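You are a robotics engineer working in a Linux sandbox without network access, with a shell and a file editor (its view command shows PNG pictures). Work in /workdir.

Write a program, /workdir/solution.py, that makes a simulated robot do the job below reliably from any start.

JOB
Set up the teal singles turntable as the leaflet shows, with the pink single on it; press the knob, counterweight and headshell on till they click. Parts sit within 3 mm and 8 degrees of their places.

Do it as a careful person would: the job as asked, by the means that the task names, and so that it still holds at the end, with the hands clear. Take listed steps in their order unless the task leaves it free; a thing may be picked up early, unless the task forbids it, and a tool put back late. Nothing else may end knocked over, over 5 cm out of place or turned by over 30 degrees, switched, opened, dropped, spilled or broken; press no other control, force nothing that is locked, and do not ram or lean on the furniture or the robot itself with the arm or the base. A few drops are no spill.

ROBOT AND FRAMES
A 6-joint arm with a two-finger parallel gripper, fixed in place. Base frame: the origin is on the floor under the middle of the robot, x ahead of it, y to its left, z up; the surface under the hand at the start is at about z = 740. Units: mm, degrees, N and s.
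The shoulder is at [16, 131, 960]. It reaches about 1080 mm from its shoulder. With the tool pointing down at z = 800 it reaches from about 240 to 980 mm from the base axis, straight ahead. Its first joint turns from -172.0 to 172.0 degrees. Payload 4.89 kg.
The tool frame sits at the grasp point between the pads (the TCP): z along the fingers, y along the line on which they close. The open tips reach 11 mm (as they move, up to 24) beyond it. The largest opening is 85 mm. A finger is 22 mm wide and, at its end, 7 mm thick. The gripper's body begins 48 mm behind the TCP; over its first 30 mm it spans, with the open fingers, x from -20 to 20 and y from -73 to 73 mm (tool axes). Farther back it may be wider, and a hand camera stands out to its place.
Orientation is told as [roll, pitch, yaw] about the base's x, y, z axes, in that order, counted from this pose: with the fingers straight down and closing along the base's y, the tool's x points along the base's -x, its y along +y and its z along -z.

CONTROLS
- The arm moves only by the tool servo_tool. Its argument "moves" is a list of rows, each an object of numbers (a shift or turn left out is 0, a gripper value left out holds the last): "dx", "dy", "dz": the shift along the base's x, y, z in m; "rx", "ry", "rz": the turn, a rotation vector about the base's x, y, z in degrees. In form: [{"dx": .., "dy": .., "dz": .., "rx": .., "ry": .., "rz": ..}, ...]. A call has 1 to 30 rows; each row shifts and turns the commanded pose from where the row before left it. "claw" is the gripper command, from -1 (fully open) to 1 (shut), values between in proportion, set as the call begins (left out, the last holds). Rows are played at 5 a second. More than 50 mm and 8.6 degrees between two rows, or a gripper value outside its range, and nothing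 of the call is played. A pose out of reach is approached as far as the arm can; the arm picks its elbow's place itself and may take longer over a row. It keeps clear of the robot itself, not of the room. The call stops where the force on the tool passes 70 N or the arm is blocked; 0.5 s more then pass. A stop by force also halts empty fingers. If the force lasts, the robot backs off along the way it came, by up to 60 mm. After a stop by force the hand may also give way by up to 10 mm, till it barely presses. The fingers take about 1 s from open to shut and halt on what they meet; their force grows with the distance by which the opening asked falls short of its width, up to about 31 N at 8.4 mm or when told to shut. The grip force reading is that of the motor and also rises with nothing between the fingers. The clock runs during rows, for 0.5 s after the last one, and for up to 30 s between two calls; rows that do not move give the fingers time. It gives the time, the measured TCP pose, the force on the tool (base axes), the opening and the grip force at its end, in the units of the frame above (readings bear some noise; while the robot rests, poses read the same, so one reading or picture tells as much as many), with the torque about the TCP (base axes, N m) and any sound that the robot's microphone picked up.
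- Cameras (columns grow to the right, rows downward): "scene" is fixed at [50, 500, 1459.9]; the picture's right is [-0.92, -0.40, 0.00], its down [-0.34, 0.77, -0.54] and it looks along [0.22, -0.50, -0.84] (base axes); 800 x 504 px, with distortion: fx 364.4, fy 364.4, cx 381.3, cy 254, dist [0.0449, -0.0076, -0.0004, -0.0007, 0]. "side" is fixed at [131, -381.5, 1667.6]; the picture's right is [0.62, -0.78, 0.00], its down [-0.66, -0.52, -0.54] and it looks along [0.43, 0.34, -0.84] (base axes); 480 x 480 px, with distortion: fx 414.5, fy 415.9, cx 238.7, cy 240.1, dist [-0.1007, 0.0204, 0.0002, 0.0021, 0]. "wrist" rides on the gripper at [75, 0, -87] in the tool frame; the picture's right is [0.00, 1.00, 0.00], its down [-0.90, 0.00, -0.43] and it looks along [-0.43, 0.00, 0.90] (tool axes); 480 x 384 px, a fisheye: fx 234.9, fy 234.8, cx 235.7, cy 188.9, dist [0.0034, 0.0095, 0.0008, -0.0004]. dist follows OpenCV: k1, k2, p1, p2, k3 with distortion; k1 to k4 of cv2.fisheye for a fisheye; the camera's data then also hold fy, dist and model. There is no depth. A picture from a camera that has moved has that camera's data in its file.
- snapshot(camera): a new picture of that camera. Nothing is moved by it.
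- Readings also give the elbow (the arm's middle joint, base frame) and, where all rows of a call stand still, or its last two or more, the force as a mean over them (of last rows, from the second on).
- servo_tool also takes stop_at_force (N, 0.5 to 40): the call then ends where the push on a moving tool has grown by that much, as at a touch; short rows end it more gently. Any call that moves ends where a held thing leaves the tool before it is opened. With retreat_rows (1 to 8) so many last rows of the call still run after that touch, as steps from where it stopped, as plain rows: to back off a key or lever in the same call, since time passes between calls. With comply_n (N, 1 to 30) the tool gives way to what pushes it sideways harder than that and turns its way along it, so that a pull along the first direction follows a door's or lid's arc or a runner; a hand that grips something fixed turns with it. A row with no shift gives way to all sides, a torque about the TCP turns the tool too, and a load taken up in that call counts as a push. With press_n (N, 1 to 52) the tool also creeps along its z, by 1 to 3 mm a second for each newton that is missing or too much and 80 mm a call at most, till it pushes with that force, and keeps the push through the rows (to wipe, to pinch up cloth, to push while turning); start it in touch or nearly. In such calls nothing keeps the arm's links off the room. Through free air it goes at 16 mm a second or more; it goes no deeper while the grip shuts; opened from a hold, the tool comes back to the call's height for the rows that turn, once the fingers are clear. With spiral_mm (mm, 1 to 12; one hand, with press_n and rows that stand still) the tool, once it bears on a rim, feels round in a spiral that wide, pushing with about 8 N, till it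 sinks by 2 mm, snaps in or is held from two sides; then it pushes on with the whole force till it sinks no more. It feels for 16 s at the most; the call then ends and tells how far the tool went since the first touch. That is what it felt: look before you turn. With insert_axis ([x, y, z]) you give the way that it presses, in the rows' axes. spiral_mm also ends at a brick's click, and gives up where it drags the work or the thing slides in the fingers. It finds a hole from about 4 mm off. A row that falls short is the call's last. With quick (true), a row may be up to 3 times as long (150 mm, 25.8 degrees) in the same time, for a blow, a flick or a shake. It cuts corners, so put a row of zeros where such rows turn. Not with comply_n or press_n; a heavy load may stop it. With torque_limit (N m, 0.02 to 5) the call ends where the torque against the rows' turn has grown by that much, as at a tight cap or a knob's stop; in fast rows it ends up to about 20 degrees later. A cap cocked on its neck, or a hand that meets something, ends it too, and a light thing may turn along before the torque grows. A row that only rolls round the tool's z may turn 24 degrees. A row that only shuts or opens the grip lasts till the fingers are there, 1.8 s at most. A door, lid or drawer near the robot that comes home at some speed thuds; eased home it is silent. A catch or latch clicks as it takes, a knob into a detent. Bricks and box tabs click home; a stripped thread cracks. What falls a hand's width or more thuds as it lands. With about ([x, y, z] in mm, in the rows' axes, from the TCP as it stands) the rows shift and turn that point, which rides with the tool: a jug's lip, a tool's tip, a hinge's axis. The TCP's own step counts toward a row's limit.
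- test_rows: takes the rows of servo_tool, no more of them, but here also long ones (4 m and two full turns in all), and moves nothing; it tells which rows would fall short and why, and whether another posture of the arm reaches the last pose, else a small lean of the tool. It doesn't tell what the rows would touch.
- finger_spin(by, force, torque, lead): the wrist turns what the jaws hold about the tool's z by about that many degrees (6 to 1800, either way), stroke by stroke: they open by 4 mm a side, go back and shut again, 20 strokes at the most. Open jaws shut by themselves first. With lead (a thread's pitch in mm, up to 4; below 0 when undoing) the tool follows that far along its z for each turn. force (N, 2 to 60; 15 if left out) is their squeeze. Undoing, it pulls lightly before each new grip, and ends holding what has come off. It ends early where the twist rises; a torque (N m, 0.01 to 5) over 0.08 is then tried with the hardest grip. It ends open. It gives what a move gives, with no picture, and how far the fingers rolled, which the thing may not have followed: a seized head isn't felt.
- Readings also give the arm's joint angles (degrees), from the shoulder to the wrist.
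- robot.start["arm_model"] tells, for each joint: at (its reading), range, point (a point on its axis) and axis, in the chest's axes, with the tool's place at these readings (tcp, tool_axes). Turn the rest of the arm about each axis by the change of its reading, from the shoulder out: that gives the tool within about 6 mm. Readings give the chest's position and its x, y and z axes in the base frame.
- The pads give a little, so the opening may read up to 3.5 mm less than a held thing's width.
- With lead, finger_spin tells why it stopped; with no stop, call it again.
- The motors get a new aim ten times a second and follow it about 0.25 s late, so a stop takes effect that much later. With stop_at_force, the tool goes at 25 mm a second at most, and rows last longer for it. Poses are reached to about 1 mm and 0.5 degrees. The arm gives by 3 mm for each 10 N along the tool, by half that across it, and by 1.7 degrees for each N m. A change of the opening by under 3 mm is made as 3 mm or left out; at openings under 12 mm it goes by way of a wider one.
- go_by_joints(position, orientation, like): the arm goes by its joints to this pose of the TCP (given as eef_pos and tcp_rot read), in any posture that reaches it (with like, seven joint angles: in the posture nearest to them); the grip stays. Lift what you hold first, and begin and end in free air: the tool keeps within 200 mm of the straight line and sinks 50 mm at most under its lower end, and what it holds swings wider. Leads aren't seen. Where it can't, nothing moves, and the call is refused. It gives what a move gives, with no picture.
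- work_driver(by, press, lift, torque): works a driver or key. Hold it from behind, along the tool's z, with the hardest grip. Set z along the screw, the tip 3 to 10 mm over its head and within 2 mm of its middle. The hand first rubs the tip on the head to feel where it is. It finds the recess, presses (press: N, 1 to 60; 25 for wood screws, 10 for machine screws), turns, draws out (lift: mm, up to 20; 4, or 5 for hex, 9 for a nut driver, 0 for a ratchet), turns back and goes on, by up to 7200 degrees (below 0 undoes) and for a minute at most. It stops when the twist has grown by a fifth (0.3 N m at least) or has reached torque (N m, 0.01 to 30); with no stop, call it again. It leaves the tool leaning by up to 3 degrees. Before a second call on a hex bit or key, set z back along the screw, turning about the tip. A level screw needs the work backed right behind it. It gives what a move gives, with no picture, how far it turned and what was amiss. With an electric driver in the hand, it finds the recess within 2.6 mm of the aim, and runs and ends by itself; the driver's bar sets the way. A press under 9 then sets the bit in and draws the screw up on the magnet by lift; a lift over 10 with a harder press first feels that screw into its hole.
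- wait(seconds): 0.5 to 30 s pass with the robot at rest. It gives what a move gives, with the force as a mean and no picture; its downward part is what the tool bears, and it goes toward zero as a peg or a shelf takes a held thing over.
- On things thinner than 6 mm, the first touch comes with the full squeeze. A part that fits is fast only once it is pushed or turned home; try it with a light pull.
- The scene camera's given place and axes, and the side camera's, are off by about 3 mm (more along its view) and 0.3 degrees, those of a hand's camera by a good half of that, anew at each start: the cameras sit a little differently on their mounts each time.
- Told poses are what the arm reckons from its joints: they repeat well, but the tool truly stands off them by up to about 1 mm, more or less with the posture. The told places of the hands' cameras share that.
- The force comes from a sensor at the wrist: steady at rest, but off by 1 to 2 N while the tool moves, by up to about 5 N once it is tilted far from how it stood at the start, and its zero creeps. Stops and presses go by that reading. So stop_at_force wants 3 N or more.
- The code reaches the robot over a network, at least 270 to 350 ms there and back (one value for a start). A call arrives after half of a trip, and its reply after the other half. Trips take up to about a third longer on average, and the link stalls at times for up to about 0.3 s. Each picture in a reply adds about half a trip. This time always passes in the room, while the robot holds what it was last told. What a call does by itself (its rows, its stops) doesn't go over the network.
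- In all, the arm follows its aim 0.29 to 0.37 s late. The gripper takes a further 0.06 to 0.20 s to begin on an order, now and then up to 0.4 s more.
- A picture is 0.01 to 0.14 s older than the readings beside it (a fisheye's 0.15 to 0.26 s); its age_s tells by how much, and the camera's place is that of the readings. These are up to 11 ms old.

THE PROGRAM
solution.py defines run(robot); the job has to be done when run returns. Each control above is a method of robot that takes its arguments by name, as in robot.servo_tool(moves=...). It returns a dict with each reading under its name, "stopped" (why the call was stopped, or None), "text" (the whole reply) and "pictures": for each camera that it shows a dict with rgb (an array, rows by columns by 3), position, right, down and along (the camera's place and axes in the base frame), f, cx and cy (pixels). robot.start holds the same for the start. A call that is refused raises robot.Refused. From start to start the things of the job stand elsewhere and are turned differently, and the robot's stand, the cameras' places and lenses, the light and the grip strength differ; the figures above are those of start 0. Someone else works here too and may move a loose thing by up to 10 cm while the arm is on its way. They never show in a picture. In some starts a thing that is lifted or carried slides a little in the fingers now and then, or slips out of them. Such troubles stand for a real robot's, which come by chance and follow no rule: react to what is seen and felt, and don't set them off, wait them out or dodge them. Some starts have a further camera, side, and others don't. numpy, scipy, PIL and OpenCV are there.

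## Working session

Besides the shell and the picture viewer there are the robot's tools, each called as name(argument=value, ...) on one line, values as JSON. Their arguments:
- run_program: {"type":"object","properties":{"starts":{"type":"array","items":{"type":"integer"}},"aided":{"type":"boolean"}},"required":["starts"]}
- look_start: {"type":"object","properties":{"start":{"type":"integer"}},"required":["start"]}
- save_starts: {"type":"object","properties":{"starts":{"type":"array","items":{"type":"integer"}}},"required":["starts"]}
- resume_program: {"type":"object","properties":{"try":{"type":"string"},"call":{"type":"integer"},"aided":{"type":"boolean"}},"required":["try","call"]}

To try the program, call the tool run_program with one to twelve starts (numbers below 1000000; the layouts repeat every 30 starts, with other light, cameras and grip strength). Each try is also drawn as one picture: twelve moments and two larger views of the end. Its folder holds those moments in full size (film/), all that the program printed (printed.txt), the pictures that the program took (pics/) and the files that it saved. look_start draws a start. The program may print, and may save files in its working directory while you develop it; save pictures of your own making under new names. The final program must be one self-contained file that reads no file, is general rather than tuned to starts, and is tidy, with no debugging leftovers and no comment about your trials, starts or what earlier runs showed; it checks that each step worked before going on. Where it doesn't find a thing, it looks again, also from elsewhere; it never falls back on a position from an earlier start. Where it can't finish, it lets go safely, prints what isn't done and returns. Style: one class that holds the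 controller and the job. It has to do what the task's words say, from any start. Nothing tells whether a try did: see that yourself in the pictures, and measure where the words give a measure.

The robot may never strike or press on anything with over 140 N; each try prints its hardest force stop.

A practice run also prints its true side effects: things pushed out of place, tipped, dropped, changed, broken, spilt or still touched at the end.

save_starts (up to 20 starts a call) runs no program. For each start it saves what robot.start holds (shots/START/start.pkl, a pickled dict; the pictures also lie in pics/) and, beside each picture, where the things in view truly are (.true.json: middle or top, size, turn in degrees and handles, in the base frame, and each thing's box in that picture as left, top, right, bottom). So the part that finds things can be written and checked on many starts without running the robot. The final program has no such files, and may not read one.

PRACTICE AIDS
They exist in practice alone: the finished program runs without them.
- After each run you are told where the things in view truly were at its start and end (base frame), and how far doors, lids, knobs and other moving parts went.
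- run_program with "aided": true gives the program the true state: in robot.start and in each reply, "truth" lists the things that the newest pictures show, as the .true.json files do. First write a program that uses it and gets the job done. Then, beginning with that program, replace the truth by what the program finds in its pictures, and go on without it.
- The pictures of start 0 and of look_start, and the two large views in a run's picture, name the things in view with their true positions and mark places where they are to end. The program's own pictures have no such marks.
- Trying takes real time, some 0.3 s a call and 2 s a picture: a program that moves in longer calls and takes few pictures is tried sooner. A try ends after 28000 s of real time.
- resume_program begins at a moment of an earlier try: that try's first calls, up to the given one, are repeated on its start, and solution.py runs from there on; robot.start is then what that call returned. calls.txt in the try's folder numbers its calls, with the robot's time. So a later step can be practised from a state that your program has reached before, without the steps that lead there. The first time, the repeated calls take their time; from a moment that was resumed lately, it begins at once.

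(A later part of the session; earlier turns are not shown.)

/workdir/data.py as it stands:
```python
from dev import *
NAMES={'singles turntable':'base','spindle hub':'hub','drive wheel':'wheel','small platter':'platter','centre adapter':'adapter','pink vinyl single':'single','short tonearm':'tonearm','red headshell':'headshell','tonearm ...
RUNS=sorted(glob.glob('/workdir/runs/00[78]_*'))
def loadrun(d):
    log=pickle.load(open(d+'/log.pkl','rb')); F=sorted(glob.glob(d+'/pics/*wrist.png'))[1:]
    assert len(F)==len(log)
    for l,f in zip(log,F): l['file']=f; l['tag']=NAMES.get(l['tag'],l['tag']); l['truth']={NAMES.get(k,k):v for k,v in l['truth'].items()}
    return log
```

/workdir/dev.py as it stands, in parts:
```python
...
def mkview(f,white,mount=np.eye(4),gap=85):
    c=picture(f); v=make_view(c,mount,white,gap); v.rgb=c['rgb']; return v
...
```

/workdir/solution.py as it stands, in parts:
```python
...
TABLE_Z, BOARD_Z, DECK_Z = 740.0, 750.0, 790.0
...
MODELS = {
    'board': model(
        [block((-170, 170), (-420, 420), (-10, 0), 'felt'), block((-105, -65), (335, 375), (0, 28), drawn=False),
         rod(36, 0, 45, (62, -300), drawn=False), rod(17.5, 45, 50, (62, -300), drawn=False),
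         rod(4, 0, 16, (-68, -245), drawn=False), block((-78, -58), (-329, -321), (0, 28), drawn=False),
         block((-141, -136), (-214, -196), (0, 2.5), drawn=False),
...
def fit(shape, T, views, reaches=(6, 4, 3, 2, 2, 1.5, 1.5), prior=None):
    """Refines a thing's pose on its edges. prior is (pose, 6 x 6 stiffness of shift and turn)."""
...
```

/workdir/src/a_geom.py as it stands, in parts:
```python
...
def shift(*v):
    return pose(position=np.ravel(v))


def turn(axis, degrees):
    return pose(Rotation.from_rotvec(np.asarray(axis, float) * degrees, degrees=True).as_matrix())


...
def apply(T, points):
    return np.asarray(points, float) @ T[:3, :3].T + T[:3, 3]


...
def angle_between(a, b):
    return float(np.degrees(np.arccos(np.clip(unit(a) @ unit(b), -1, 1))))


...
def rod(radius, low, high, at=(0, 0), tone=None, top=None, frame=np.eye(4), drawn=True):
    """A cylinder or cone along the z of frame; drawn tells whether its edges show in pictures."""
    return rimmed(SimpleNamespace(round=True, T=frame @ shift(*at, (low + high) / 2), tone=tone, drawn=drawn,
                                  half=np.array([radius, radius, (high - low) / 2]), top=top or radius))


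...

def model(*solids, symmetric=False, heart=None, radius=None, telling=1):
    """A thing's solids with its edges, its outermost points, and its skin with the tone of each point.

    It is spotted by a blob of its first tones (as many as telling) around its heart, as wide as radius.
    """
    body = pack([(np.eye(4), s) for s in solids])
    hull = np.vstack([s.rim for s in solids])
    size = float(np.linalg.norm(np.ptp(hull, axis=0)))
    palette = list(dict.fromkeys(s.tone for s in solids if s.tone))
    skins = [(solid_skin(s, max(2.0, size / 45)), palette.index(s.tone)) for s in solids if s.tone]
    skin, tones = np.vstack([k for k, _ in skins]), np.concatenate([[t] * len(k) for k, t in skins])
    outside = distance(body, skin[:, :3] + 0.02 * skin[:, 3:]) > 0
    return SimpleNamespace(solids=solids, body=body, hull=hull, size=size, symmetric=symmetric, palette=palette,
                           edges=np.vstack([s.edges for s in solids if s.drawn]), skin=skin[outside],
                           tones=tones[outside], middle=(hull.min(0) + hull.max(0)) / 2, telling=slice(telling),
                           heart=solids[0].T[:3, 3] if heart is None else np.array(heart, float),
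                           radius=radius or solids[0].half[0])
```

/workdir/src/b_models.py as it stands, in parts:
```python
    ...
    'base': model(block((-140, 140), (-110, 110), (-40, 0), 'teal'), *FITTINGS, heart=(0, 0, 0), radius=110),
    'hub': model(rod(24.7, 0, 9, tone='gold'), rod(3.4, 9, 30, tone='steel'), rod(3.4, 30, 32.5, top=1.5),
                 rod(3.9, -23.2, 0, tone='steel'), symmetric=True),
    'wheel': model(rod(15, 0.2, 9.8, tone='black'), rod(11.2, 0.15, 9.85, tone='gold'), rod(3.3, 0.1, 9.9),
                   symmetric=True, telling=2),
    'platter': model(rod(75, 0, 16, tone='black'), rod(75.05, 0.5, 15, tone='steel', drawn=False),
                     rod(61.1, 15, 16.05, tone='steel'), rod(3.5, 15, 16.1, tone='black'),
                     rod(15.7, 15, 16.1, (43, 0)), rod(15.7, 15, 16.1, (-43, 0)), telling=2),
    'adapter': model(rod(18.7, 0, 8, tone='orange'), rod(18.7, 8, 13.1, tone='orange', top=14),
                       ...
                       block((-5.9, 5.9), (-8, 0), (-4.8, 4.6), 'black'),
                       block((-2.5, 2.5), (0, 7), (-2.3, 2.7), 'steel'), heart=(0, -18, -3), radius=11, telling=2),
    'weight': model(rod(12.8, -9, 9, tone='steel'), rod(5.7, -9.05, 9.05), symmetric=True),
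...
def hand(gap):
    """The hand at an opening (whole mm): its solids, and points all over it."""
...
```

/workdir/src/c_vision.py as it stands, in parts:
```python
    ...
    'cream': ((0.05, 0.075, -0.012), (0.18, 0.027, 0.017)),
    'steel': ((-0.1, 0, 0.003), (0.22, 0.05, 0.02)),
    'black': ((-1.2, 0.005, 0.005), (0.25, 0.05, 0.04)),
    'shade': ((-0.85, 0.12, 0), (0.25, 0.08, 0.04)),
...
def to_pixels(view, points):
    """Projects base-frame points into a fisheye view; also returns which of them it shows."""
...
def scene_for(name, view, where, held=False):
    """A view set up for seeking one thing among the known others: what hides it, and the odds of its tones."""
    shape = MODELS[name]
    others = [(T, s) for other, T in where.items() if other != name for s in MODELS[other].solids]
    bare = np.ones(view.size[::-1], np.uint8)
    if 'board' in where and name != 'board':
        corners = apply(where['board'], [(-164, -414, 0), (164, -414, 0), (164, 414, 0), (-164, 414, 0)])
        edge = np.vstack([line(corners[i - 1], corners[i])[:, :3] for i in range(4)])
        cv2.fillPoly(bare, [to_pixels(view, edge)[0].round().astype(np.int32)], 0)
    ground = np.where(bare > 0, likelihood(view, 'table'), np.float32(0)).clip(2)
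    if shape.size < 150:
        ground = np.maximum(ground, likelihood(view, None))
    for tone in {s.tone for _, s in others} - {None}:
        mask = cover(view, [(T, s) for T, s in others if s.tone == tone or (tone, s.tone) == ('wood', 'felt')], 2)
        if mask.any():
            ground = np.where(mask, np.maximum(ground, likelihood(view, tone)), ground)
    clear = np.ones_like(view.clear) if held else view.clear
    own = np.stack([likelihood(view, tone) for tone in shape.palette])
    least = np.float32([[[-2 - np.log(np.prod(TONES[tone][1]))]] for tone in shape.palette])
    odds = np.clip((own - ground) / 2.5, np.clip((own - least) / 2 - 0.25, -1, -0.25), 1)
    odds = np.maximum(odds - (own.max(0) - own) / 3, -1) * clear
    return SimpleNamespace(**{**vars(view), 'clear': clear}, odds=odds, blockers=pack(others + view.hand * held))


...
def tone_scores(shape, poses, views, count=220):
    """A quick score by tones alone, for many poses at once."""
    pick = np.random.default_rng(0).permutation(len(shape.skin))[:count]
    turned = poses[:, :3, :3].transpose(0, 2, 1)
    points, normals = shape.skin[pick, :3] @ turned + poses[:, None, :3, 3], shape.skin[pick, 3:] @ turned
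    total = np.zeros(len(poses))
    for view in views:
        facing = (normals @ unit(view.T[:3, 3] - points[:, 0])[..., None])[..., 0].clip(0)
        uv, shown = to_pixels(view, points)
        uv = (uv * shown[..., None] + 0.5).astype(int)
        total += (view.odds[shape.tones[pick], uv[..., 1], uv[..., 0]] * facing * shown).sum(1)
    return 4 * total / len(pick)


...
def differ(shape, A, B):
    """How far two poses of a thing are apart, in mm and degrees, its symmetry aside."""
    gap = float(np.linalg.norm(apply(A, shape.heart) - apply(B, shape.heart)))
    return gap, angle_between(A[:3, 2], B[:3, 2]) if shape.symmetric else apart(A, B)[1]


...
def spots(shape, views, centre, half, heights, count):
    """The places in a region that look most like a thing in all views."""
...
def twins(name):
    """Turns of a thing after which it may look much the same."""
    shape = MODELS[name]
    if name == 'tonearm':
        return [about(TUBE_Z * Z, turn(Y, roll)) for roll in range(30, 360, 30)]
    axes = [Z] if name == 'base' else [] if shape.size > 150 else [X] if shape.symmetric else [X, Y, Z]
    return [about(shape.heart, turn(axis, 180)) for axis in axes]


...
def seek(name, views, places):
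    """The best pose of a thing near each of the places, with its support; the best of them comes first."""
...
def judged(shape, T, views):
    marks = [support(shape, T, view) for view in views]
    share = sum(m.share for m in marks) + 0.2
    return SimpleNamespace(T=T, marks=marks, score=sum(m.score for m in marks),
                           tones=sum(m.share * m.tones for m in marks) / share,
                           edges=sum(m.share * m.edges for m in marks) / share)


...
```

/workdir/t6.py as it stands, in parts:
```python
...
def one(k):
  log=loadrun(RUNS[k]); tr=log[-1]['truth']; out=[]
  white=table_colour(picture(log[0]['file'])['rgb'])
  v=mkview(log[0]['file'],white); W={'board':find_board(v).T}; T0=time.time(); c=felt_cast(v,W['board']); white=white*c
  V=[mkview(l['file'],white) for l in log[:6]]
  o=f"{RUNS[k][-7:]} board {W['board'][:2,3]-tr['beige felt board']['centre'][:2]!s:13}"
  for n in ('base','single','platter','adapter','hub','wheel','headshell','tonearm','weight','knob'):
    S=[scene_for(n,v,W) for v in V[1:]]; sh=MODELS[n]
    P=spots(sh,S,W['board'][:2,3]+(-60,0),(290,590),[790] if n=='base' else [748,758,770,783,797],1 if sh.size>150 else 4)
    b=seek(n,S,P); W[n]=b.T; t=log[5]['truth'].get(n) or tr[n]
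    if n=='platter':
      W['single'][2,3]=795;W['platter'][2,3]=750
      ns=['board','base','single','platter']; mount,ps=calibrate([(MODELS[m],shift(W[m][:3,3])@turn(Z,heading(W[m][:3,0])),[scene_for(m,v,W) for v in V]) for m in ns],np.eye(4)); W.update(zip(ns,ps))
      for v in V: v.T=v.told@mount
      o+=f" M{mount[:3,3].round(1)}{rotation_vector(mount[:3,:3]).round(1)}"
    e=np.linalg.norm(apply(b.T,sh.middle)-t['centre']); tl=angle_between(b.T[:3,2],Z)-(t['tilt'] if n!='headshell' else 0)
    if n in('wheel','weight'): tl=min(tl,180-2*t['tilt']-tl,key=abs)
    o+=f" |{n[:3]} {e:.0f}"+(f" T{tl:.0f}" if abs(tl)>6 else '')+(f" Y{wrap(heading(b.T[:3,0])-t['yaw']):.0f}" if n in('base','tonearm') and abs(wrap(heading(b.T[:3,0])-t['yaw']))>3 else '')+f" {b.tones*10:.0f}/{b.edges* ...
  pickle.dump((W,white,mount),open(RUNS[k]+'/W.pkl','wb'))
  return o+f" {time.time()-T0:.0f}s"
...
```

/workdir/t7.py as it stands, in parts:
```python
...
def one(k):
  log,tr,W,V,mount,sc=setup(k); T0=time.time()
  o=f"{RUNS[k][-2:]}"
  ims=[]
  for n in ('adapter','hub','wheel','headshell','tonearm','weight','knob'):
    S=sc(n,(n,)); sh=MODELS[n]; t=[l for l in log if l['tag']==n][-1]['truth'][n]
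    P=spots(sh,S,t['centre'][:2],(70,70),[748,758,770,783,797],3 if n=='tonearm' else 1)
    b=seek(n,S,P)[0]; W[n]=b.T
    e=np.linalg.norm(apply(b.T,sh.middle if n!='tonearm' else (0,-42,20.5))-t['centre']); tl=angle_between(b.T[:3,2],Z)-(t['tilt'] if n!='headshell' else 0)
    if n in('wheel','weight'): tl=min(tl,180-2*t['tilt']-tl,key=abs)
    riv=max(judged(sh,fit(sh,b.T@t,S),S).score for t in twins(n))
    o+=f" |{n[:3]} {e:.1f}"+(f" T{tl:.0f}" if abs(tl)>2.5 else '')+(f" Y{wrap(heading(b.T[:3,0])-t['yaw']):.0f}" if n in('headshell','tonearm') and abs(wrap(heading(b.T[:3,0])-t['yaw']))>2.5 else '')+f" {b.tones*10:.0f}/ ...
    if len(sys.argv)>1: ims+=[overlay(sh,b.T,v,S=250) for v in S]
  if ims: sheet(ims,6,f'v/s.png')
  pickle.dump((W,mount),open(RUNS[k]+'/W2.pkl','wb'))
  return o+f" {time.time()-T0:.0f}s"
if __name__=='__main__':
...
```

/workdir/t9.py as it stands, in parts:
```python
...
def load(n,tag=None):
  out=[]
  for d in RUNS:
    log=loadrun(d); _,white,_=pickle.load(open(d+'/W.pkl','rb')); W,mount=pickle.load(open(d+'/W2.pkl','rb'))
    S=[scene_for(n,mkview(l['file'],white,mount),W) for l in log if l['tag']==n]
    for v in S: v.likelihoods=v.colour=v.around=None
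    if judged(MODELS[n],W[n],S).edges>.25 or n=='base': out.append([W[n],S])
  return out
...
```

View /workdir/v/s.png

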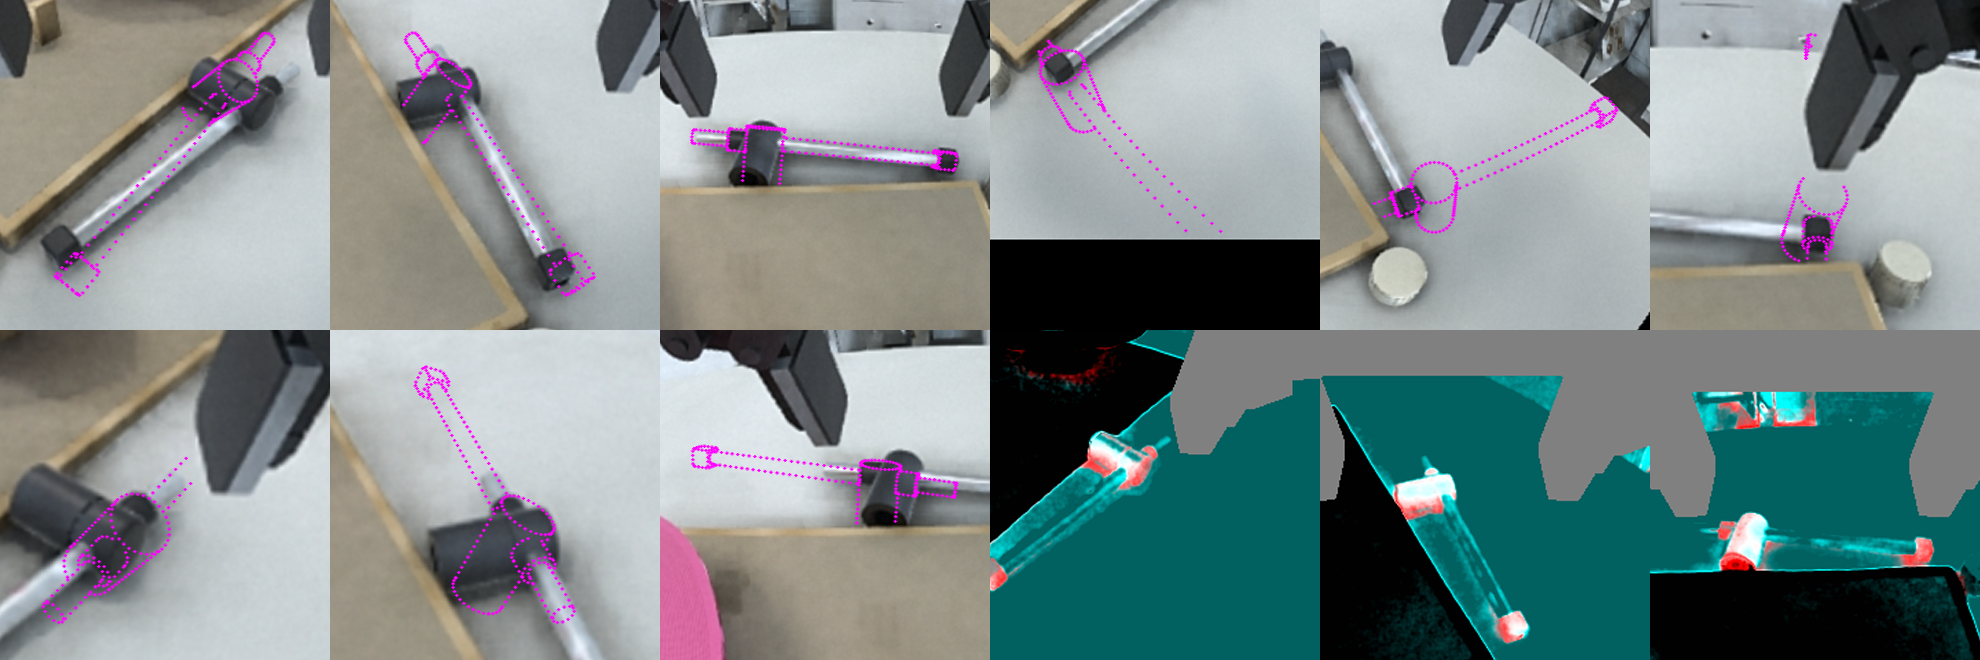

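```bash
cd /workdir; python - <<'E'
s=open('src/c_vision.py').read()
s=s.replace("""    return 4 * total / len(pick)
""","""    lowest = points[..., 2].min(1)
    afloat = np.abs(lowest[:, None] - (TABLE_Z, BOARD_Z + 1, DECK_Z + 4)).min(1)
    return 4 * total / len(pick) - len(views) * (0.04 * (afloat - 2).clip(0, 6) + 0.1 * (TABLE_Z - 1 - lowest).clip(0))
""")
s=s.replace("'steel': ((-0.1, 0, 0.003), (0.22, 0.05, 0.02))","'steel': ((-0.05, 0, 0.003), (0.17, 0.05, 0.022))").replace("'black': ((-1.2, 0.005, 0.005), (0.25, 0.05, 0.04))","'black': ((-1.1, 0, 0.005), (0.25, 0.045, 0.032))")
open('src/c_vision.py','w').write(s)
E
export OMP_NUM_THREADS=1 OPENBLAS_NUM_THREADS=1; python t7.py 2>&1 | cut -c1-260 | sed 's/|ada[^|]*//; s/|whe[^|]*//'
```

```text
t1 |hub 1.4 4/5 d0.3 |hea 0.7 6/4 d1.3 |ton 0.7 7/4 d1.6 |wei 0.2 5/4 |kno 0.6 6/5 d0.4 13s
12 |hub 0.8 6/5 d0.4 |hea 0.6 6/4 d1.3 |ton 0.6 7/4 d1.5 |wei 0.8 5/3 |kno 0.7 5/4 d0.4 12s
15 |hub 0.9 5/6 d0.3 |hea 0.9 7/5 d1.5 |ton 86.4 T-90 Y86 -1/1 d-0.2 |wei 0.7 4/4 |kno 0.9 5/5 d0.4 13s
24 |hub 1.4 7/5 d0.5 |hea 1.4 7/4 d1.3 |ton 88.2 T-6 Y-163 4/1 d0.4 |wei 1.2 5/4 |kno 1.0 4/4 d0.1 13s
t6 |hub 1.4 5/4 d0.3 |hea 0.8 6/4 d1.1 |ton 1.2 8/4 d0.6 |wei 1.1 6/4 |kno 0.9 2/3 d0.2 14s
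t8 |hub 1.4 7/6 d0.5 |hea 1.1 7/5 d1.5 |ton 4.8 T-61 Y76 0/1 d0.1 |wei 0.7 3/4 |kno 1.0 6/5 d0.3 14s
32 |hub 0.8 7/5 d0.5 |hea 0.6 7/5 d1.5 |ton 3.1 T-11 Y-8 1/2 d0.1 |wei 1.1 3/4 |kno 1.1 7/4 d0.4 15s
35 |hub 1.3 4/4 d0.2 |hea 0.8 6/4 d1.3 |ton 0.8 8/4 d1.2 |wei 0.7 6/4 |kno 1.1 4/4 d0.3 14s
40 |hub 0.9 7/5 d0.6 |hea 0.6 7/4 d1.3 |ton 54.5 T-84 Y30 -0/1 d0.1 |wei 0.6 4/4 |kno 0.7 4/5 d0.3 13s
41 |hub 0.6 4/4 d0.4 |hea 1.2 7/4 d1.3 |ton 1.0 7/4 d1.2 |wei 1.0 4/3 |kno 1.0 7/4 d0.4 17s
46 |hub 1.6 7/5 d0.5 |hea 66.3 T39 Y-78 3/2 d0.2 |ton 27.5 T-81 Y84 -4/1 d0.1 |wei 1.6 5/3 |kno 1.4 8/4 d0.4 13s
49 |hub 1.4 7/5 d0.4 |hea 1.2 6/4 d1.3 |ton 1.0 7/4 d1.2 |wei 1.1 4/4 |kno 1.1 7/6 d0.4 15s
52 |hub 1.1 7/6 d0.5 |hea 0.8 7/5 d1.5 |ton 5.2 Y6 4/3 d1.4 |wei 0.6 3/4 |kno 1.1 7/5 d0.3 14s
55 |hub 1.3 4/4 d0.4 |hea 1.4 7/4 d1.2 |ton 87.3 T-9 Y-178 2/1 d0.5 |wei 0.6 3/4 |kno 0.5 2/5 d0.2 14s
57 |hub 1.5 7/5 d0.4 |hea 0.8 7/4 d1.3 |ton 1.2 8/4 d1.2 |wei 0.8 6/4 |kno 1.0 1/4 d0.3 12s
59 |hub 1.0 7/5 d0.4 |hea 0.5 6/5 d1.6 |ton 0.7 8/5 d1.3 |wei 0.4 4/3 |kno 0.8 8/5 d0.1 15s
```

```bash
cd /workdir; cat > t11.py <<'E'
from data import *
from multiprocessing import Pool
def gt(d):
  log=loadrun(d); _,white,_=pickle.load(open(d+'/W.pkl','rb')); W,mount=pickle.load(open(d+'/W2.pkl','rb')); n='tonearm'; sh=MODELS[n]
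  t=[l for l in log if l['tag']=='headshell'][-1]['truth']['headshell']; W['headshell']=shift(t['centre'])@turn(Z,t['yaw'])@shift(-MODELS['headshell'].middle)
  S=[scene_for(n,mkview(l['file'],white,mount),W) for l in log if l['tag']==n]; t=[l for l in log if l['tag']==n][-1]['truth'][n]
  R=[turn(Z,a)@turn(X,3)@turn(Y,r) for a in range(0,360,4) for r in(90,-90)] if t['tilt']>80 else [turn(Z,t['yaw'])@turn(X,s*t['tilt']) for s in(1,-1)]
  C=sorted((judged(sh,shift(t['centre'])@r@shift(0,42,-20.5),S) for r in R),key=lambda f:-f.score)[:4]
  b=max((judged(sh,fit(sh,c.T,S,WIDE[2:]),S) for c in C),key=lambda f:f.score); W[n]=b.T
  pickle.dump((W,mount),open(d+'/GT.pkl','wb')); return d,b.score,b.tones,b.edges
def test(d):
  log=loadrun(d); _,white,_=pickle.load(open(d+'/W.pkl','rb')); W,mount=pickle.load(open(d+'/GT.pkl','rb')); n='tonearm'; sh=MODELS[n]; G=W[n]
  o=d[-2:]
  for tag in (n,'survey'):
    S=[scene_for(n,mkview(l['file'],white,mount),W) for l in log if l['tag']==tag]; t0=time.time()
    P=spots(sh,S,apply(G,sh.middle)[:2],(90,90),[748,758,770,783,797],3); R=seek(n,S,P); b=R[0]; g=judged(sh,fit(sh,G,S),S)
    near=[v for v in S if to_pixels(v,P[0])[1]]
    o+=f" | seeds {[int(np.linalg.norm(p-apply(G,sh.heart))) for p in P]} err {np.round(differ(sh,b.T,G))} fine {b.score:.1f}/{g.score:.1f} quick {tone_scores(sh,np.array([b.T,G]),near)} {time.time()-t0:.0f}s"
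  return o
if __name__=='__main__':
  for o in Pool(2).imap(gt if len(sys.argv)>1 else test,RUNS): print(o)
E
export OMP_NUM_THREADS=1 OPENBLAS_NUM_THREADS=1; python t11.py gt >/dev/null; python t11.py
```

```text
t1 | seeds [11, 109, 34] err [0. 0.] fine 3.0/3.0 quick [2. 2.] 4s | seeds [11, 25, 109] err [0. 0.] fine 3.8/3.8 quick [2.07 2.14] 8s
12 | seeds [11, 34, 109] err [0. 0.] fine 2.8/2.8 quick [2.02 2.02] 3s | seeds [12, 27, 109] err [0. 0.] fine 2.9/2.9 quick [1.89 1.83] 6s
15 | seeds [3, 109, 22] err [ 11. 162.] fine -1.1/2.6 quick [-0.1   1.44] 4s | seeds [12, 14, 47] err [23. 84.] fine -0.4/2.3 quick [-4.15  0.72] 4s
24 | seeds [8, 48, 51] err [0. 5.] fine 1.3/3.0 quick [1.63 1.97] 4s | seeds [8, 26, 33] err [1. 1.] fine 2.3/2.2 quick [1.15 1.23] 7s
t6 | seeds [14, 110, 23] err [0. 1.] fine 2.6/2.8 quick [2.15 2.17] 6s | seeds [14, 110, 39] err [0. 1.] fine 3.6/3.6 quick [2.23 2.2 ] 4s
t8 | seeds [3, 23, 24] err [13. 38.] fine -1.2/2.9 quick [-0.27  1.85] 3s | seeds [7, 20, 53] err [ 7. 72.] fine 0.0/2.8 quick [-0.45  1.45] 7s
32 | seeds [12, 24, 112] err [0. 0.] fine 2.4/2.4 quick [1.39 1.39] 6s | seeds [13, 38, 18] err [0. 2.] fine 2.4/2.4 quick [0.84 0.82] 6s
35 | seeds [11, 109, 50] err [0. 0.] fine 3.1/3.1 quick [2.23 2.23] 4s | seeds [11, 109, 27] err [1. 1.] fine 3.4/3.4 quick [2.19 2.18] 6s
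40 | seeds [10, 14, 66] err [ 12. 100.] fine -1.1/2.9 quick [-0.29  1.8 ] 3s | seeds [10, 18, 50] err [6. 8.] fine 1.6/2.4 quick [0.94 1.34] 6s
41 | seeds [12, 110, 36] err [0. 0.] fine 3.0/3.0 quick [2.21 2.21] 4s | seeds [12, 25, 110] err [1. 1.] fine 3.7/3.7 quick [2.24 2.28] 6s
46 | seeds [8, 18, 111] err [11. 41.] fine -0.2/3.1 quick [-0.33  2.2 ] 3s | seeds [8, 18, 111] err [10.  8.] fine 1.5/2.9 quick [-0.03  1.82] 3s
49 | seeds [13, 110, 24] err [0. 0.] fine 3.0/3.0 quick [1.76 1.76] 6s | seeds [13, 110, 40] err [0. 0.] fine 3.2/3.3 quick [1.69 1.66] 3s
52 | seeds [8, 46, 52] err [0. 6.] fine 0.9/3.4 quick [1.22 1.78] 3s | seeds [9, 29, 41] err [0. 1.] fine 3.1/3.1 quick [1.1 1.2] 6s
55 | seeds [8, 45, 23] err [0. 0.] fine 2.5/2.5 quick [1.47 1.47] 6s | seeds [9, 112, 40] err [2. 5.] fine 1.7/2.3 quick [0.47 0.5 ] 2s
57 | seeds [11, 109, 99] err [0. 0.] fine 3.1/3.1 quick [2.48 2.5 ] 3s | seeds [11, 26, 109] err [1. 0.] fine 3.8/3.8 quick [2.66 2.7 ] 7s
59 | seeds [13, 110, 41] err [0. 0.] fine 4.1/4.1 quick [2.19 2.19] 3s | seeds [13, 110, 40] err [1. 0.] fine 4.3/4.3 quick [2.3  2.27] 6s
```

```bash
cd /workdir; sed -i 's/shape.size < 150/shape.radius < 50/g; s/shape.size > 150/shape.radius > 50/g' src/c_vision.py; sed -i 's/sh.size>150/sh.radius>50/' t6.py; export OMP_NUM_THREADS=1 OPENBLAS_NUM_THREADS=1; python t11.py
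```

```text
t1 | seeds [11, 109, 34] err [0. 0.] fine 3.0/3.0 quick [1.86 1.86] 4s | seeds [11, 25, 109] err [0. 0.] fine 3.6/3.6 quick [1.84 1.87] 8s
12 | seeds [11, 34, 29] err [0. 0.] fine 2.7/2.7 quick [1.91 1.91] 4s | seeds [12, 27, 112] err [0. 0.] fine 2.7/2.7 quick [1.7  1.65] 8s
15 | seeds [3, 112, 29] err [0. 0.] fine 2.5/2.5 quick [1.13 1.13] 6s | seeds [12, 14, 47] err [1. 3.] fine 1.9/2.2 quick [-0.02  0.63] 7s
24 | seeds [3, 48, 51] err [0. 0.] fine 2.7/2.7 quick [1.25 1.25] 4s | seeds [8, 26, 33] err [1. 1.] fine 2.0/2.0 quick [0.68 0.72] 8s
t6 | seeds [14, 110, 23] err [0. 1.] fine 2.5/2.7 quick [2.   2.02] 8s | seeds [14, 110, 39] err [0. 1.] fine 3.4/3.4 quick [1.89 1.86] 9s
t8 | seeds [10, 15, 68] err [0. 0.] fine 2.8/2.8 quick [1.66 1.63] 7s | seeds [7, 20, 53] err [6. 5.] fine 2.1/2.7 quick [-0.19  1.37] 7s
32 | seeds [12, 32, 112] err [0. 0.] fine 2.3/2.3 quick [1.13 1.13] 7s | seeds [13, 38, 18] err [5. 2.] fine 1.5/2.2 quick [0.32 0.48] 8s
35 | seeds [12, 109, 33] err [0. 0.] fine 3.0/3.0 quick [1.97 1.97] 6s | seeds [12, 107, 26] err [1. 1.] fine 3.2/3.2 quick [1.83 1.78] 11s
40 | seeds [10, 14, 66] err [0. 0.] fine 2.7/2.7 quick [1.44 1.45] 7s | seeds [10, 18, 51] err [2. 3.] fine 2.4/2.4 quick [1.1  1.25] 7s
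41 | seeds [12, 110, 36] err [0. 0.] fine 2.9/2.9 quick [2.04 2.04] 3s | seeds [12, 25, 110] err [1. 1.] fine 3.6/3.6 quick [1.98 2.03] 7s
46 | seeds [10, 15, 111] err [0. 0.] fine 2.9/2.9 quick [1.64 1.67] 7s | seeds [12, 15, 111] err [1. 2.] fine 2.6/2.7 quick [1.52 1.47] 7s
49 | seeds [13, 110, 24] err [0. 0.] fine 3.0/3.0 quick [1.73 1.72] 6s | seeds [13, 110, 40] err [0. 0.] fine 3.1/3.1 quick [1.52 1.47] 8s
52 | seeds [8, 44, 52] err [0. 0.] fine 3.2/3.2 quick [1.52 1.52] 4s | seeds [10, 31, 41] err [0. 1.] fine 3.0/3.0 quick [0.97 1.07] 4s
55 | seeds [9, 45, 25] err [0. 0.] fine 2.3/2.3 quick [1.09 1.09] 7s | seeds [9, 112, 40] err [1. 2.] fine 2.3/2.3 quick [0.51 0.47] 4s
57 | seeds [11, 109, 35] err [0. 0.] fine 3.0/3.0 quick [2.28 2.29] 6s | seeds [11, 26, 109] err [1. 0.] fine 3.7/3.7 quick [2.44 2.42] 9s
59 | seeds [13, 110, 41] err [0. 0.] fine 4.0/4.0 quick [2.13 2.13] 4s | seeds [13, 110, 40] err [1. 0.] fine 4.2/4.2 quick [2.07 2.03] 7s
```

```bash
cd /workdir; python - <<'E'
s=open('src/a_geom.py').read()
s=s.replace("radius=None, telling=1):","radius=None, telling=None):").replace("It is spotted by a blob of its first tones (as many as telling) around its heart, as wide as radius.","It is spotted by a blob of its telling tones around its heart; left out, these are its first solid's.")
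s=s.replace("middle=(hull.min(0) + hull.max(0)) / 2, telling=slice(telling),","middle=(hull.min(0) + hull.max(0)) / 2,\n                           telling=[palette.index(tone) for tone in telling or palette[:1]],")
open('src/a_geom.py','w').write(s)
s=open('src/b_models.py').read()
s=s.replace("""rod(3.3, 0.1, 9.9),
                   symmetric=True, telling=2)""","""rod(3.3, 0.1, 9.9),
                   symmetric=True, radius=12, telling=['gold'])""").replace("(-43, 0)), telling=2)","(-43, 0)), telling=['black', 'steel'])").replace("heart=(0, -18, -3), radius=11, telling=2)","\n                       heart=(0, -18, -3), radius=11, telling=['black', 'red'])").replace("symmetric=True, telling=2)","symmetric=True, telling=['pink', 'cream'])").replace("'steel'), \n","'steel'),\n")
open('src/b_models.py','w').write(s)
E
cat > t6.py <<'E'
from data import *
from multiprocessing import Pool
def one(k):
  log=loadrun(RUNS[k]); tr=log[-1]['truth']|log[5]['truth']
  _,white,_=pickle.load(open(RUNS[k]+'/W.pkl','rb')); G,mount=pickle.load(open(RUNS[k]+'/GT.pkl','rb'))
  V=[mkview(l['file'],white,mount) for l in log[:6]]; W={n:G[n] for n in ('board','base','single','platter')}; T0=time.time(); o=RUNS[k][-2:]
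  for n in ('adapter','hub','tonearm','wheel','headshell','weight','knob'):
    S=[scene_for(n,v,W) for v in V[1:]]; sh=MODELS[n]
    P=spots(sh,S,W['board'][:2,3]+(-60,0),(290,590),[748,758,770,783,797],4)
    R=seek(n,S,P); b=R[0]; W[n]=b.T; t=tr[n]; c=sh.middle if n!='tonearm' else (0,-42,20.5)
    e=np.linalg.norm(apply(b.T,c)-t['centre']); tl=angle_between(b.T[:3,2],Z)-(t['tilt'] if n!='headshell' else 0)
    if n in('wheel','weight'): tl=min(tl,180-2*t['tilt']-tl,key=abs)
    r=[x for x in R if differ(sh,x.T,b.T)[0]>20]
    o+=f" |{n[:3]} {e:.0f}"+(f" T{tl:.0f}" if abs(tl)>10 else '')+f" {b.score:.1f}:{b.tones*10:.0f}/{b.edges*10:.0f}"+(f"({r[0].score:.1f})" if r else '')+f"#{np.argmin([np.linalg.norm(p-t['centre']) for p in P])}".replace('#0','')
  return o+f" {time.time()-T0:.0f}s"
if __name__=='__main__':
  for o in Pool(2).imap(one,[int(a) for a in sys.argv[1:]] or range(len(RUNS))): print(o)
E
export OMP_NUM_THREADS=1 OPENBLAS_NUM_THREADS=1; python t6.py
```

```text
t1 |ada 1 4.4:8/5 |hub 2 2.3:3/5 |ton 1 3.6:6/5 |whe 1 3.0:2/6 |hea 1 1.6:4/4 |wei 2 0.9:2/3 |kno 1 2.1:3/5 19s
12 |ada 1 3.8:7/5 |hub 1 2.1:3/4 |ton 1 2.8:6/4 |whe 0 1.4:-1/5 |hea 1 1.2:4/4 |wei 1 1.3:1/4(0.2) |kno 1 1.9:3/5 20s
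15 |ada 1 4.9:8/6 |hub 4 T-101 2.6:5/5 |ton 7 T-12 0.9:1/3(0.1) |whe 1 3.1:3/7 |hea 1 1.8:5/4 |wei 1 1.7:2/4(0.4) |kno 1 2.7:7/5(0.8) 19s
24 |ada 1 4.5:9/5 |hub 1 2.9:7/5(-0.6) |ton 2 2.0:2/4#2 |whe 1 1.7:-2/5 |hea 1 1.5:4/4 |wei 2 1.2:3/3(1.1) |kno 4 1.7:4/4 21s
t6 |ada 2 4.3:8/5 |hub 2 1.2:3/3 |ton 1 3.4:6/4 |whe 2 0.8:-2/4 |hea 2 1.3:4/4 |wei 3 0.6:2/3(0.1) |kno 2 1.9:5/4 21s
t8 |ada 1 5.0:8/6 |hub 1 2.9:4/5 |ton 1 2.7:4/4 |whe 1 2.4:-0/6 |hea 1 1.9:5/4 |wei 1 1.9:2/4(0.5) |kno 0 2.4:2/5 20s
32 |ada 0 4.7:7/6 |hub 1 3.1:6/5(-0.5) |ton 1 2.2:3/4#2 |whe 1 2.1:0/6 |hea 1 1.8:5/4 |wei 1 1.3:1/4 |kno 1 2.9:7/5 17s
35 |ada 1 3.5:8/5 |hub 2 1.8:3/4 |ton 1 3.2:5/4(0.4) |whe 1 1.4:-0/5 |hea 1 1.4:4/4 |wei 1 1.3:2/3(0.0) |kno 1 2.1:5/5 18s
40 |ada 2 5.1:8/6 |hub 1 3.5:7/5(-0.5) |ton 2 2.4:3/4 |whe 2 2.6:0/7 |hea 1 1.9:5/4 |wei 1 1.9:2/4 |kno 1 2.1:1/6 20s
41 |ada 2 4.6:8/5 |hub 1 1.5:2/4 |ton 2 3.6:6/5 |whe 2 1.0:-1/4 |hea 2 1.4:5/4 |wei 2 1.1:2/3(0.5) |kno 1 2.4:5/5 18s
46 |ada 2 3.7:7/5 |hub 2 2.8:5/5 |ton 2 2.6:5/4 |whe 1 1.7:-1/6 |hea 2 1.5:4/4 |wei 2 1.4:2/4(0.4) |kno 2 1.9:6/4 16s
49 |ada 1 4.8:7/6 |hub 1 2.9:6/5(-0.6) |ton 1 3.1:5/4 |whe 0 1.5:-0/5 |hea 1 1.4:4/4 |wei 2 1.1:1/4(0.7) |kno 1 2.5:6/5(0.7) 19s
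52 |ada 1 4.8:8/6 |hub 1 3.0:5/5 |ton 1 3.0:4/4#2 |whe 1 2.4:-1/6 |hea 1 1.8:5/4 |wei 1 1.9:3/4(0.4) |kno 1 3.0:6/6 15s
55 |ada 2 4.3:7/5 |hub 1 1.5:3/4 |ton 1 2.3:4/4 |whe 1 1.6:-1/5 |hea 1 1.6:5/4 |wei 1 1.1:1/3(0.1) |kno 1 1.4:-2/5 15s
57 |ada 3 4.2:7/5 |hub 1 3.1:7/5(-0.6) |ton 2 3.7:8/4 |whe 1 1.7:-0/5 |hea 1 1.6:5/4 |wei 1 1.6:3/3(0.3) |kno 2 1.6:2/4 22s
59 |ada 1 5.3:9/6 |hub 1 3.4:6/5 |ton 1 4.2:7/5 |whe 1 2.1:-1/6 |hea 1 1.9:5/5 |wei 124 2.0:3/4(1.6) |kno 1 1.2:7/4(1.1) 15s
```

```bash
cd /workdir; head -c 1500 runs/006_start9/calls.txt; echo; python - <<'E'
import json,glob,numpy as np
from dev import *
print(len(hand(30).points))
R=[]
for s in range(30):
    T={}
    for g in sorted(glob.glob(f'shots/{s}/**/*.true.json',recursive=True)):
        d=json.load(open(g)); d=d if isinstance(d,list) else d.get('things',d)
        for t in d: T[t['name']]=t
    p=T['pink vinyl single']['centre']; b=np.array([p[0]-62,p[1]+300,0])
    ex=[k for k in T if k not in ('singles turntable','spindle hub','drive wheel','small platter','centre adapter','pink vinyl single','short tonearm','red headshell','tonearm counterweight','cream speed knob','beige felt board','turntable leaflet')]
    for k in ex:
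        t=T[k]; c=np.array(t.get('corners',[t['centre']]))-b
        R.append((s,k[:7],c.min(0)[:2].astype(int).tolist(),c.max(0)[:2].astype(int).tolist(),t.get('top_z')))
print(R[::2])
E
```

```text
1 2.4 s servo_tool
2 4.4 s servo_tool
3 6.3 s servo_tool
4 8.1 s servo_tool
5 10.1 s servo_tool
6 11.8 s servo_tool
7 13.8 s servo_tool
8 15.7 s servo_tool
9 18.3 s servo_tool
10 20.4 s servo_tool
11 22.4 s servo_tool
12 25.0 s servo_tool
13 26.5 s servo_tool
14 28.1 s servo_tool
15 29.6 s servo_tool
16 31.2 s servo_tool
17 32.7 s servo_tool
18 34.3 s servo_tool
19 35.8 s servo_tool
20 37.4 s servo_tool
21 39.0 s servo_tool
22 40.3 s servo_tool
23 41.6 s wait
24 43.4 s servo_tool
25 44.6 s wait
26 44.9 s test_rows
27 45.2 s test_rows
28 49.2 s go_by_joints
29 49.5 s snapshot
30 52.8 s servo_tool
31 57.0 s servo_tool
32 57.3 s snapshot
33 59.0 s servo_tool
34 60.8 s servo_tool
35 65.1 s servo_tool
36 65.4 s snapshot
37 67.1 s servo_tool
38 69.1 s servo_tool
39 72.9 s servo_tool
40 73.2 s snapshot
41 74.9 s servo_tool
42 77.0 s servo_tool
43 81.9 s servo_tool
44 82.2 s snapshot
45 83.9 s servo_tool
46 85.7 s servo_tool
47 90.2 s servo_tool
48 90.5 s snapshot
49 92.2 s servo_tool

1057
[]
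```

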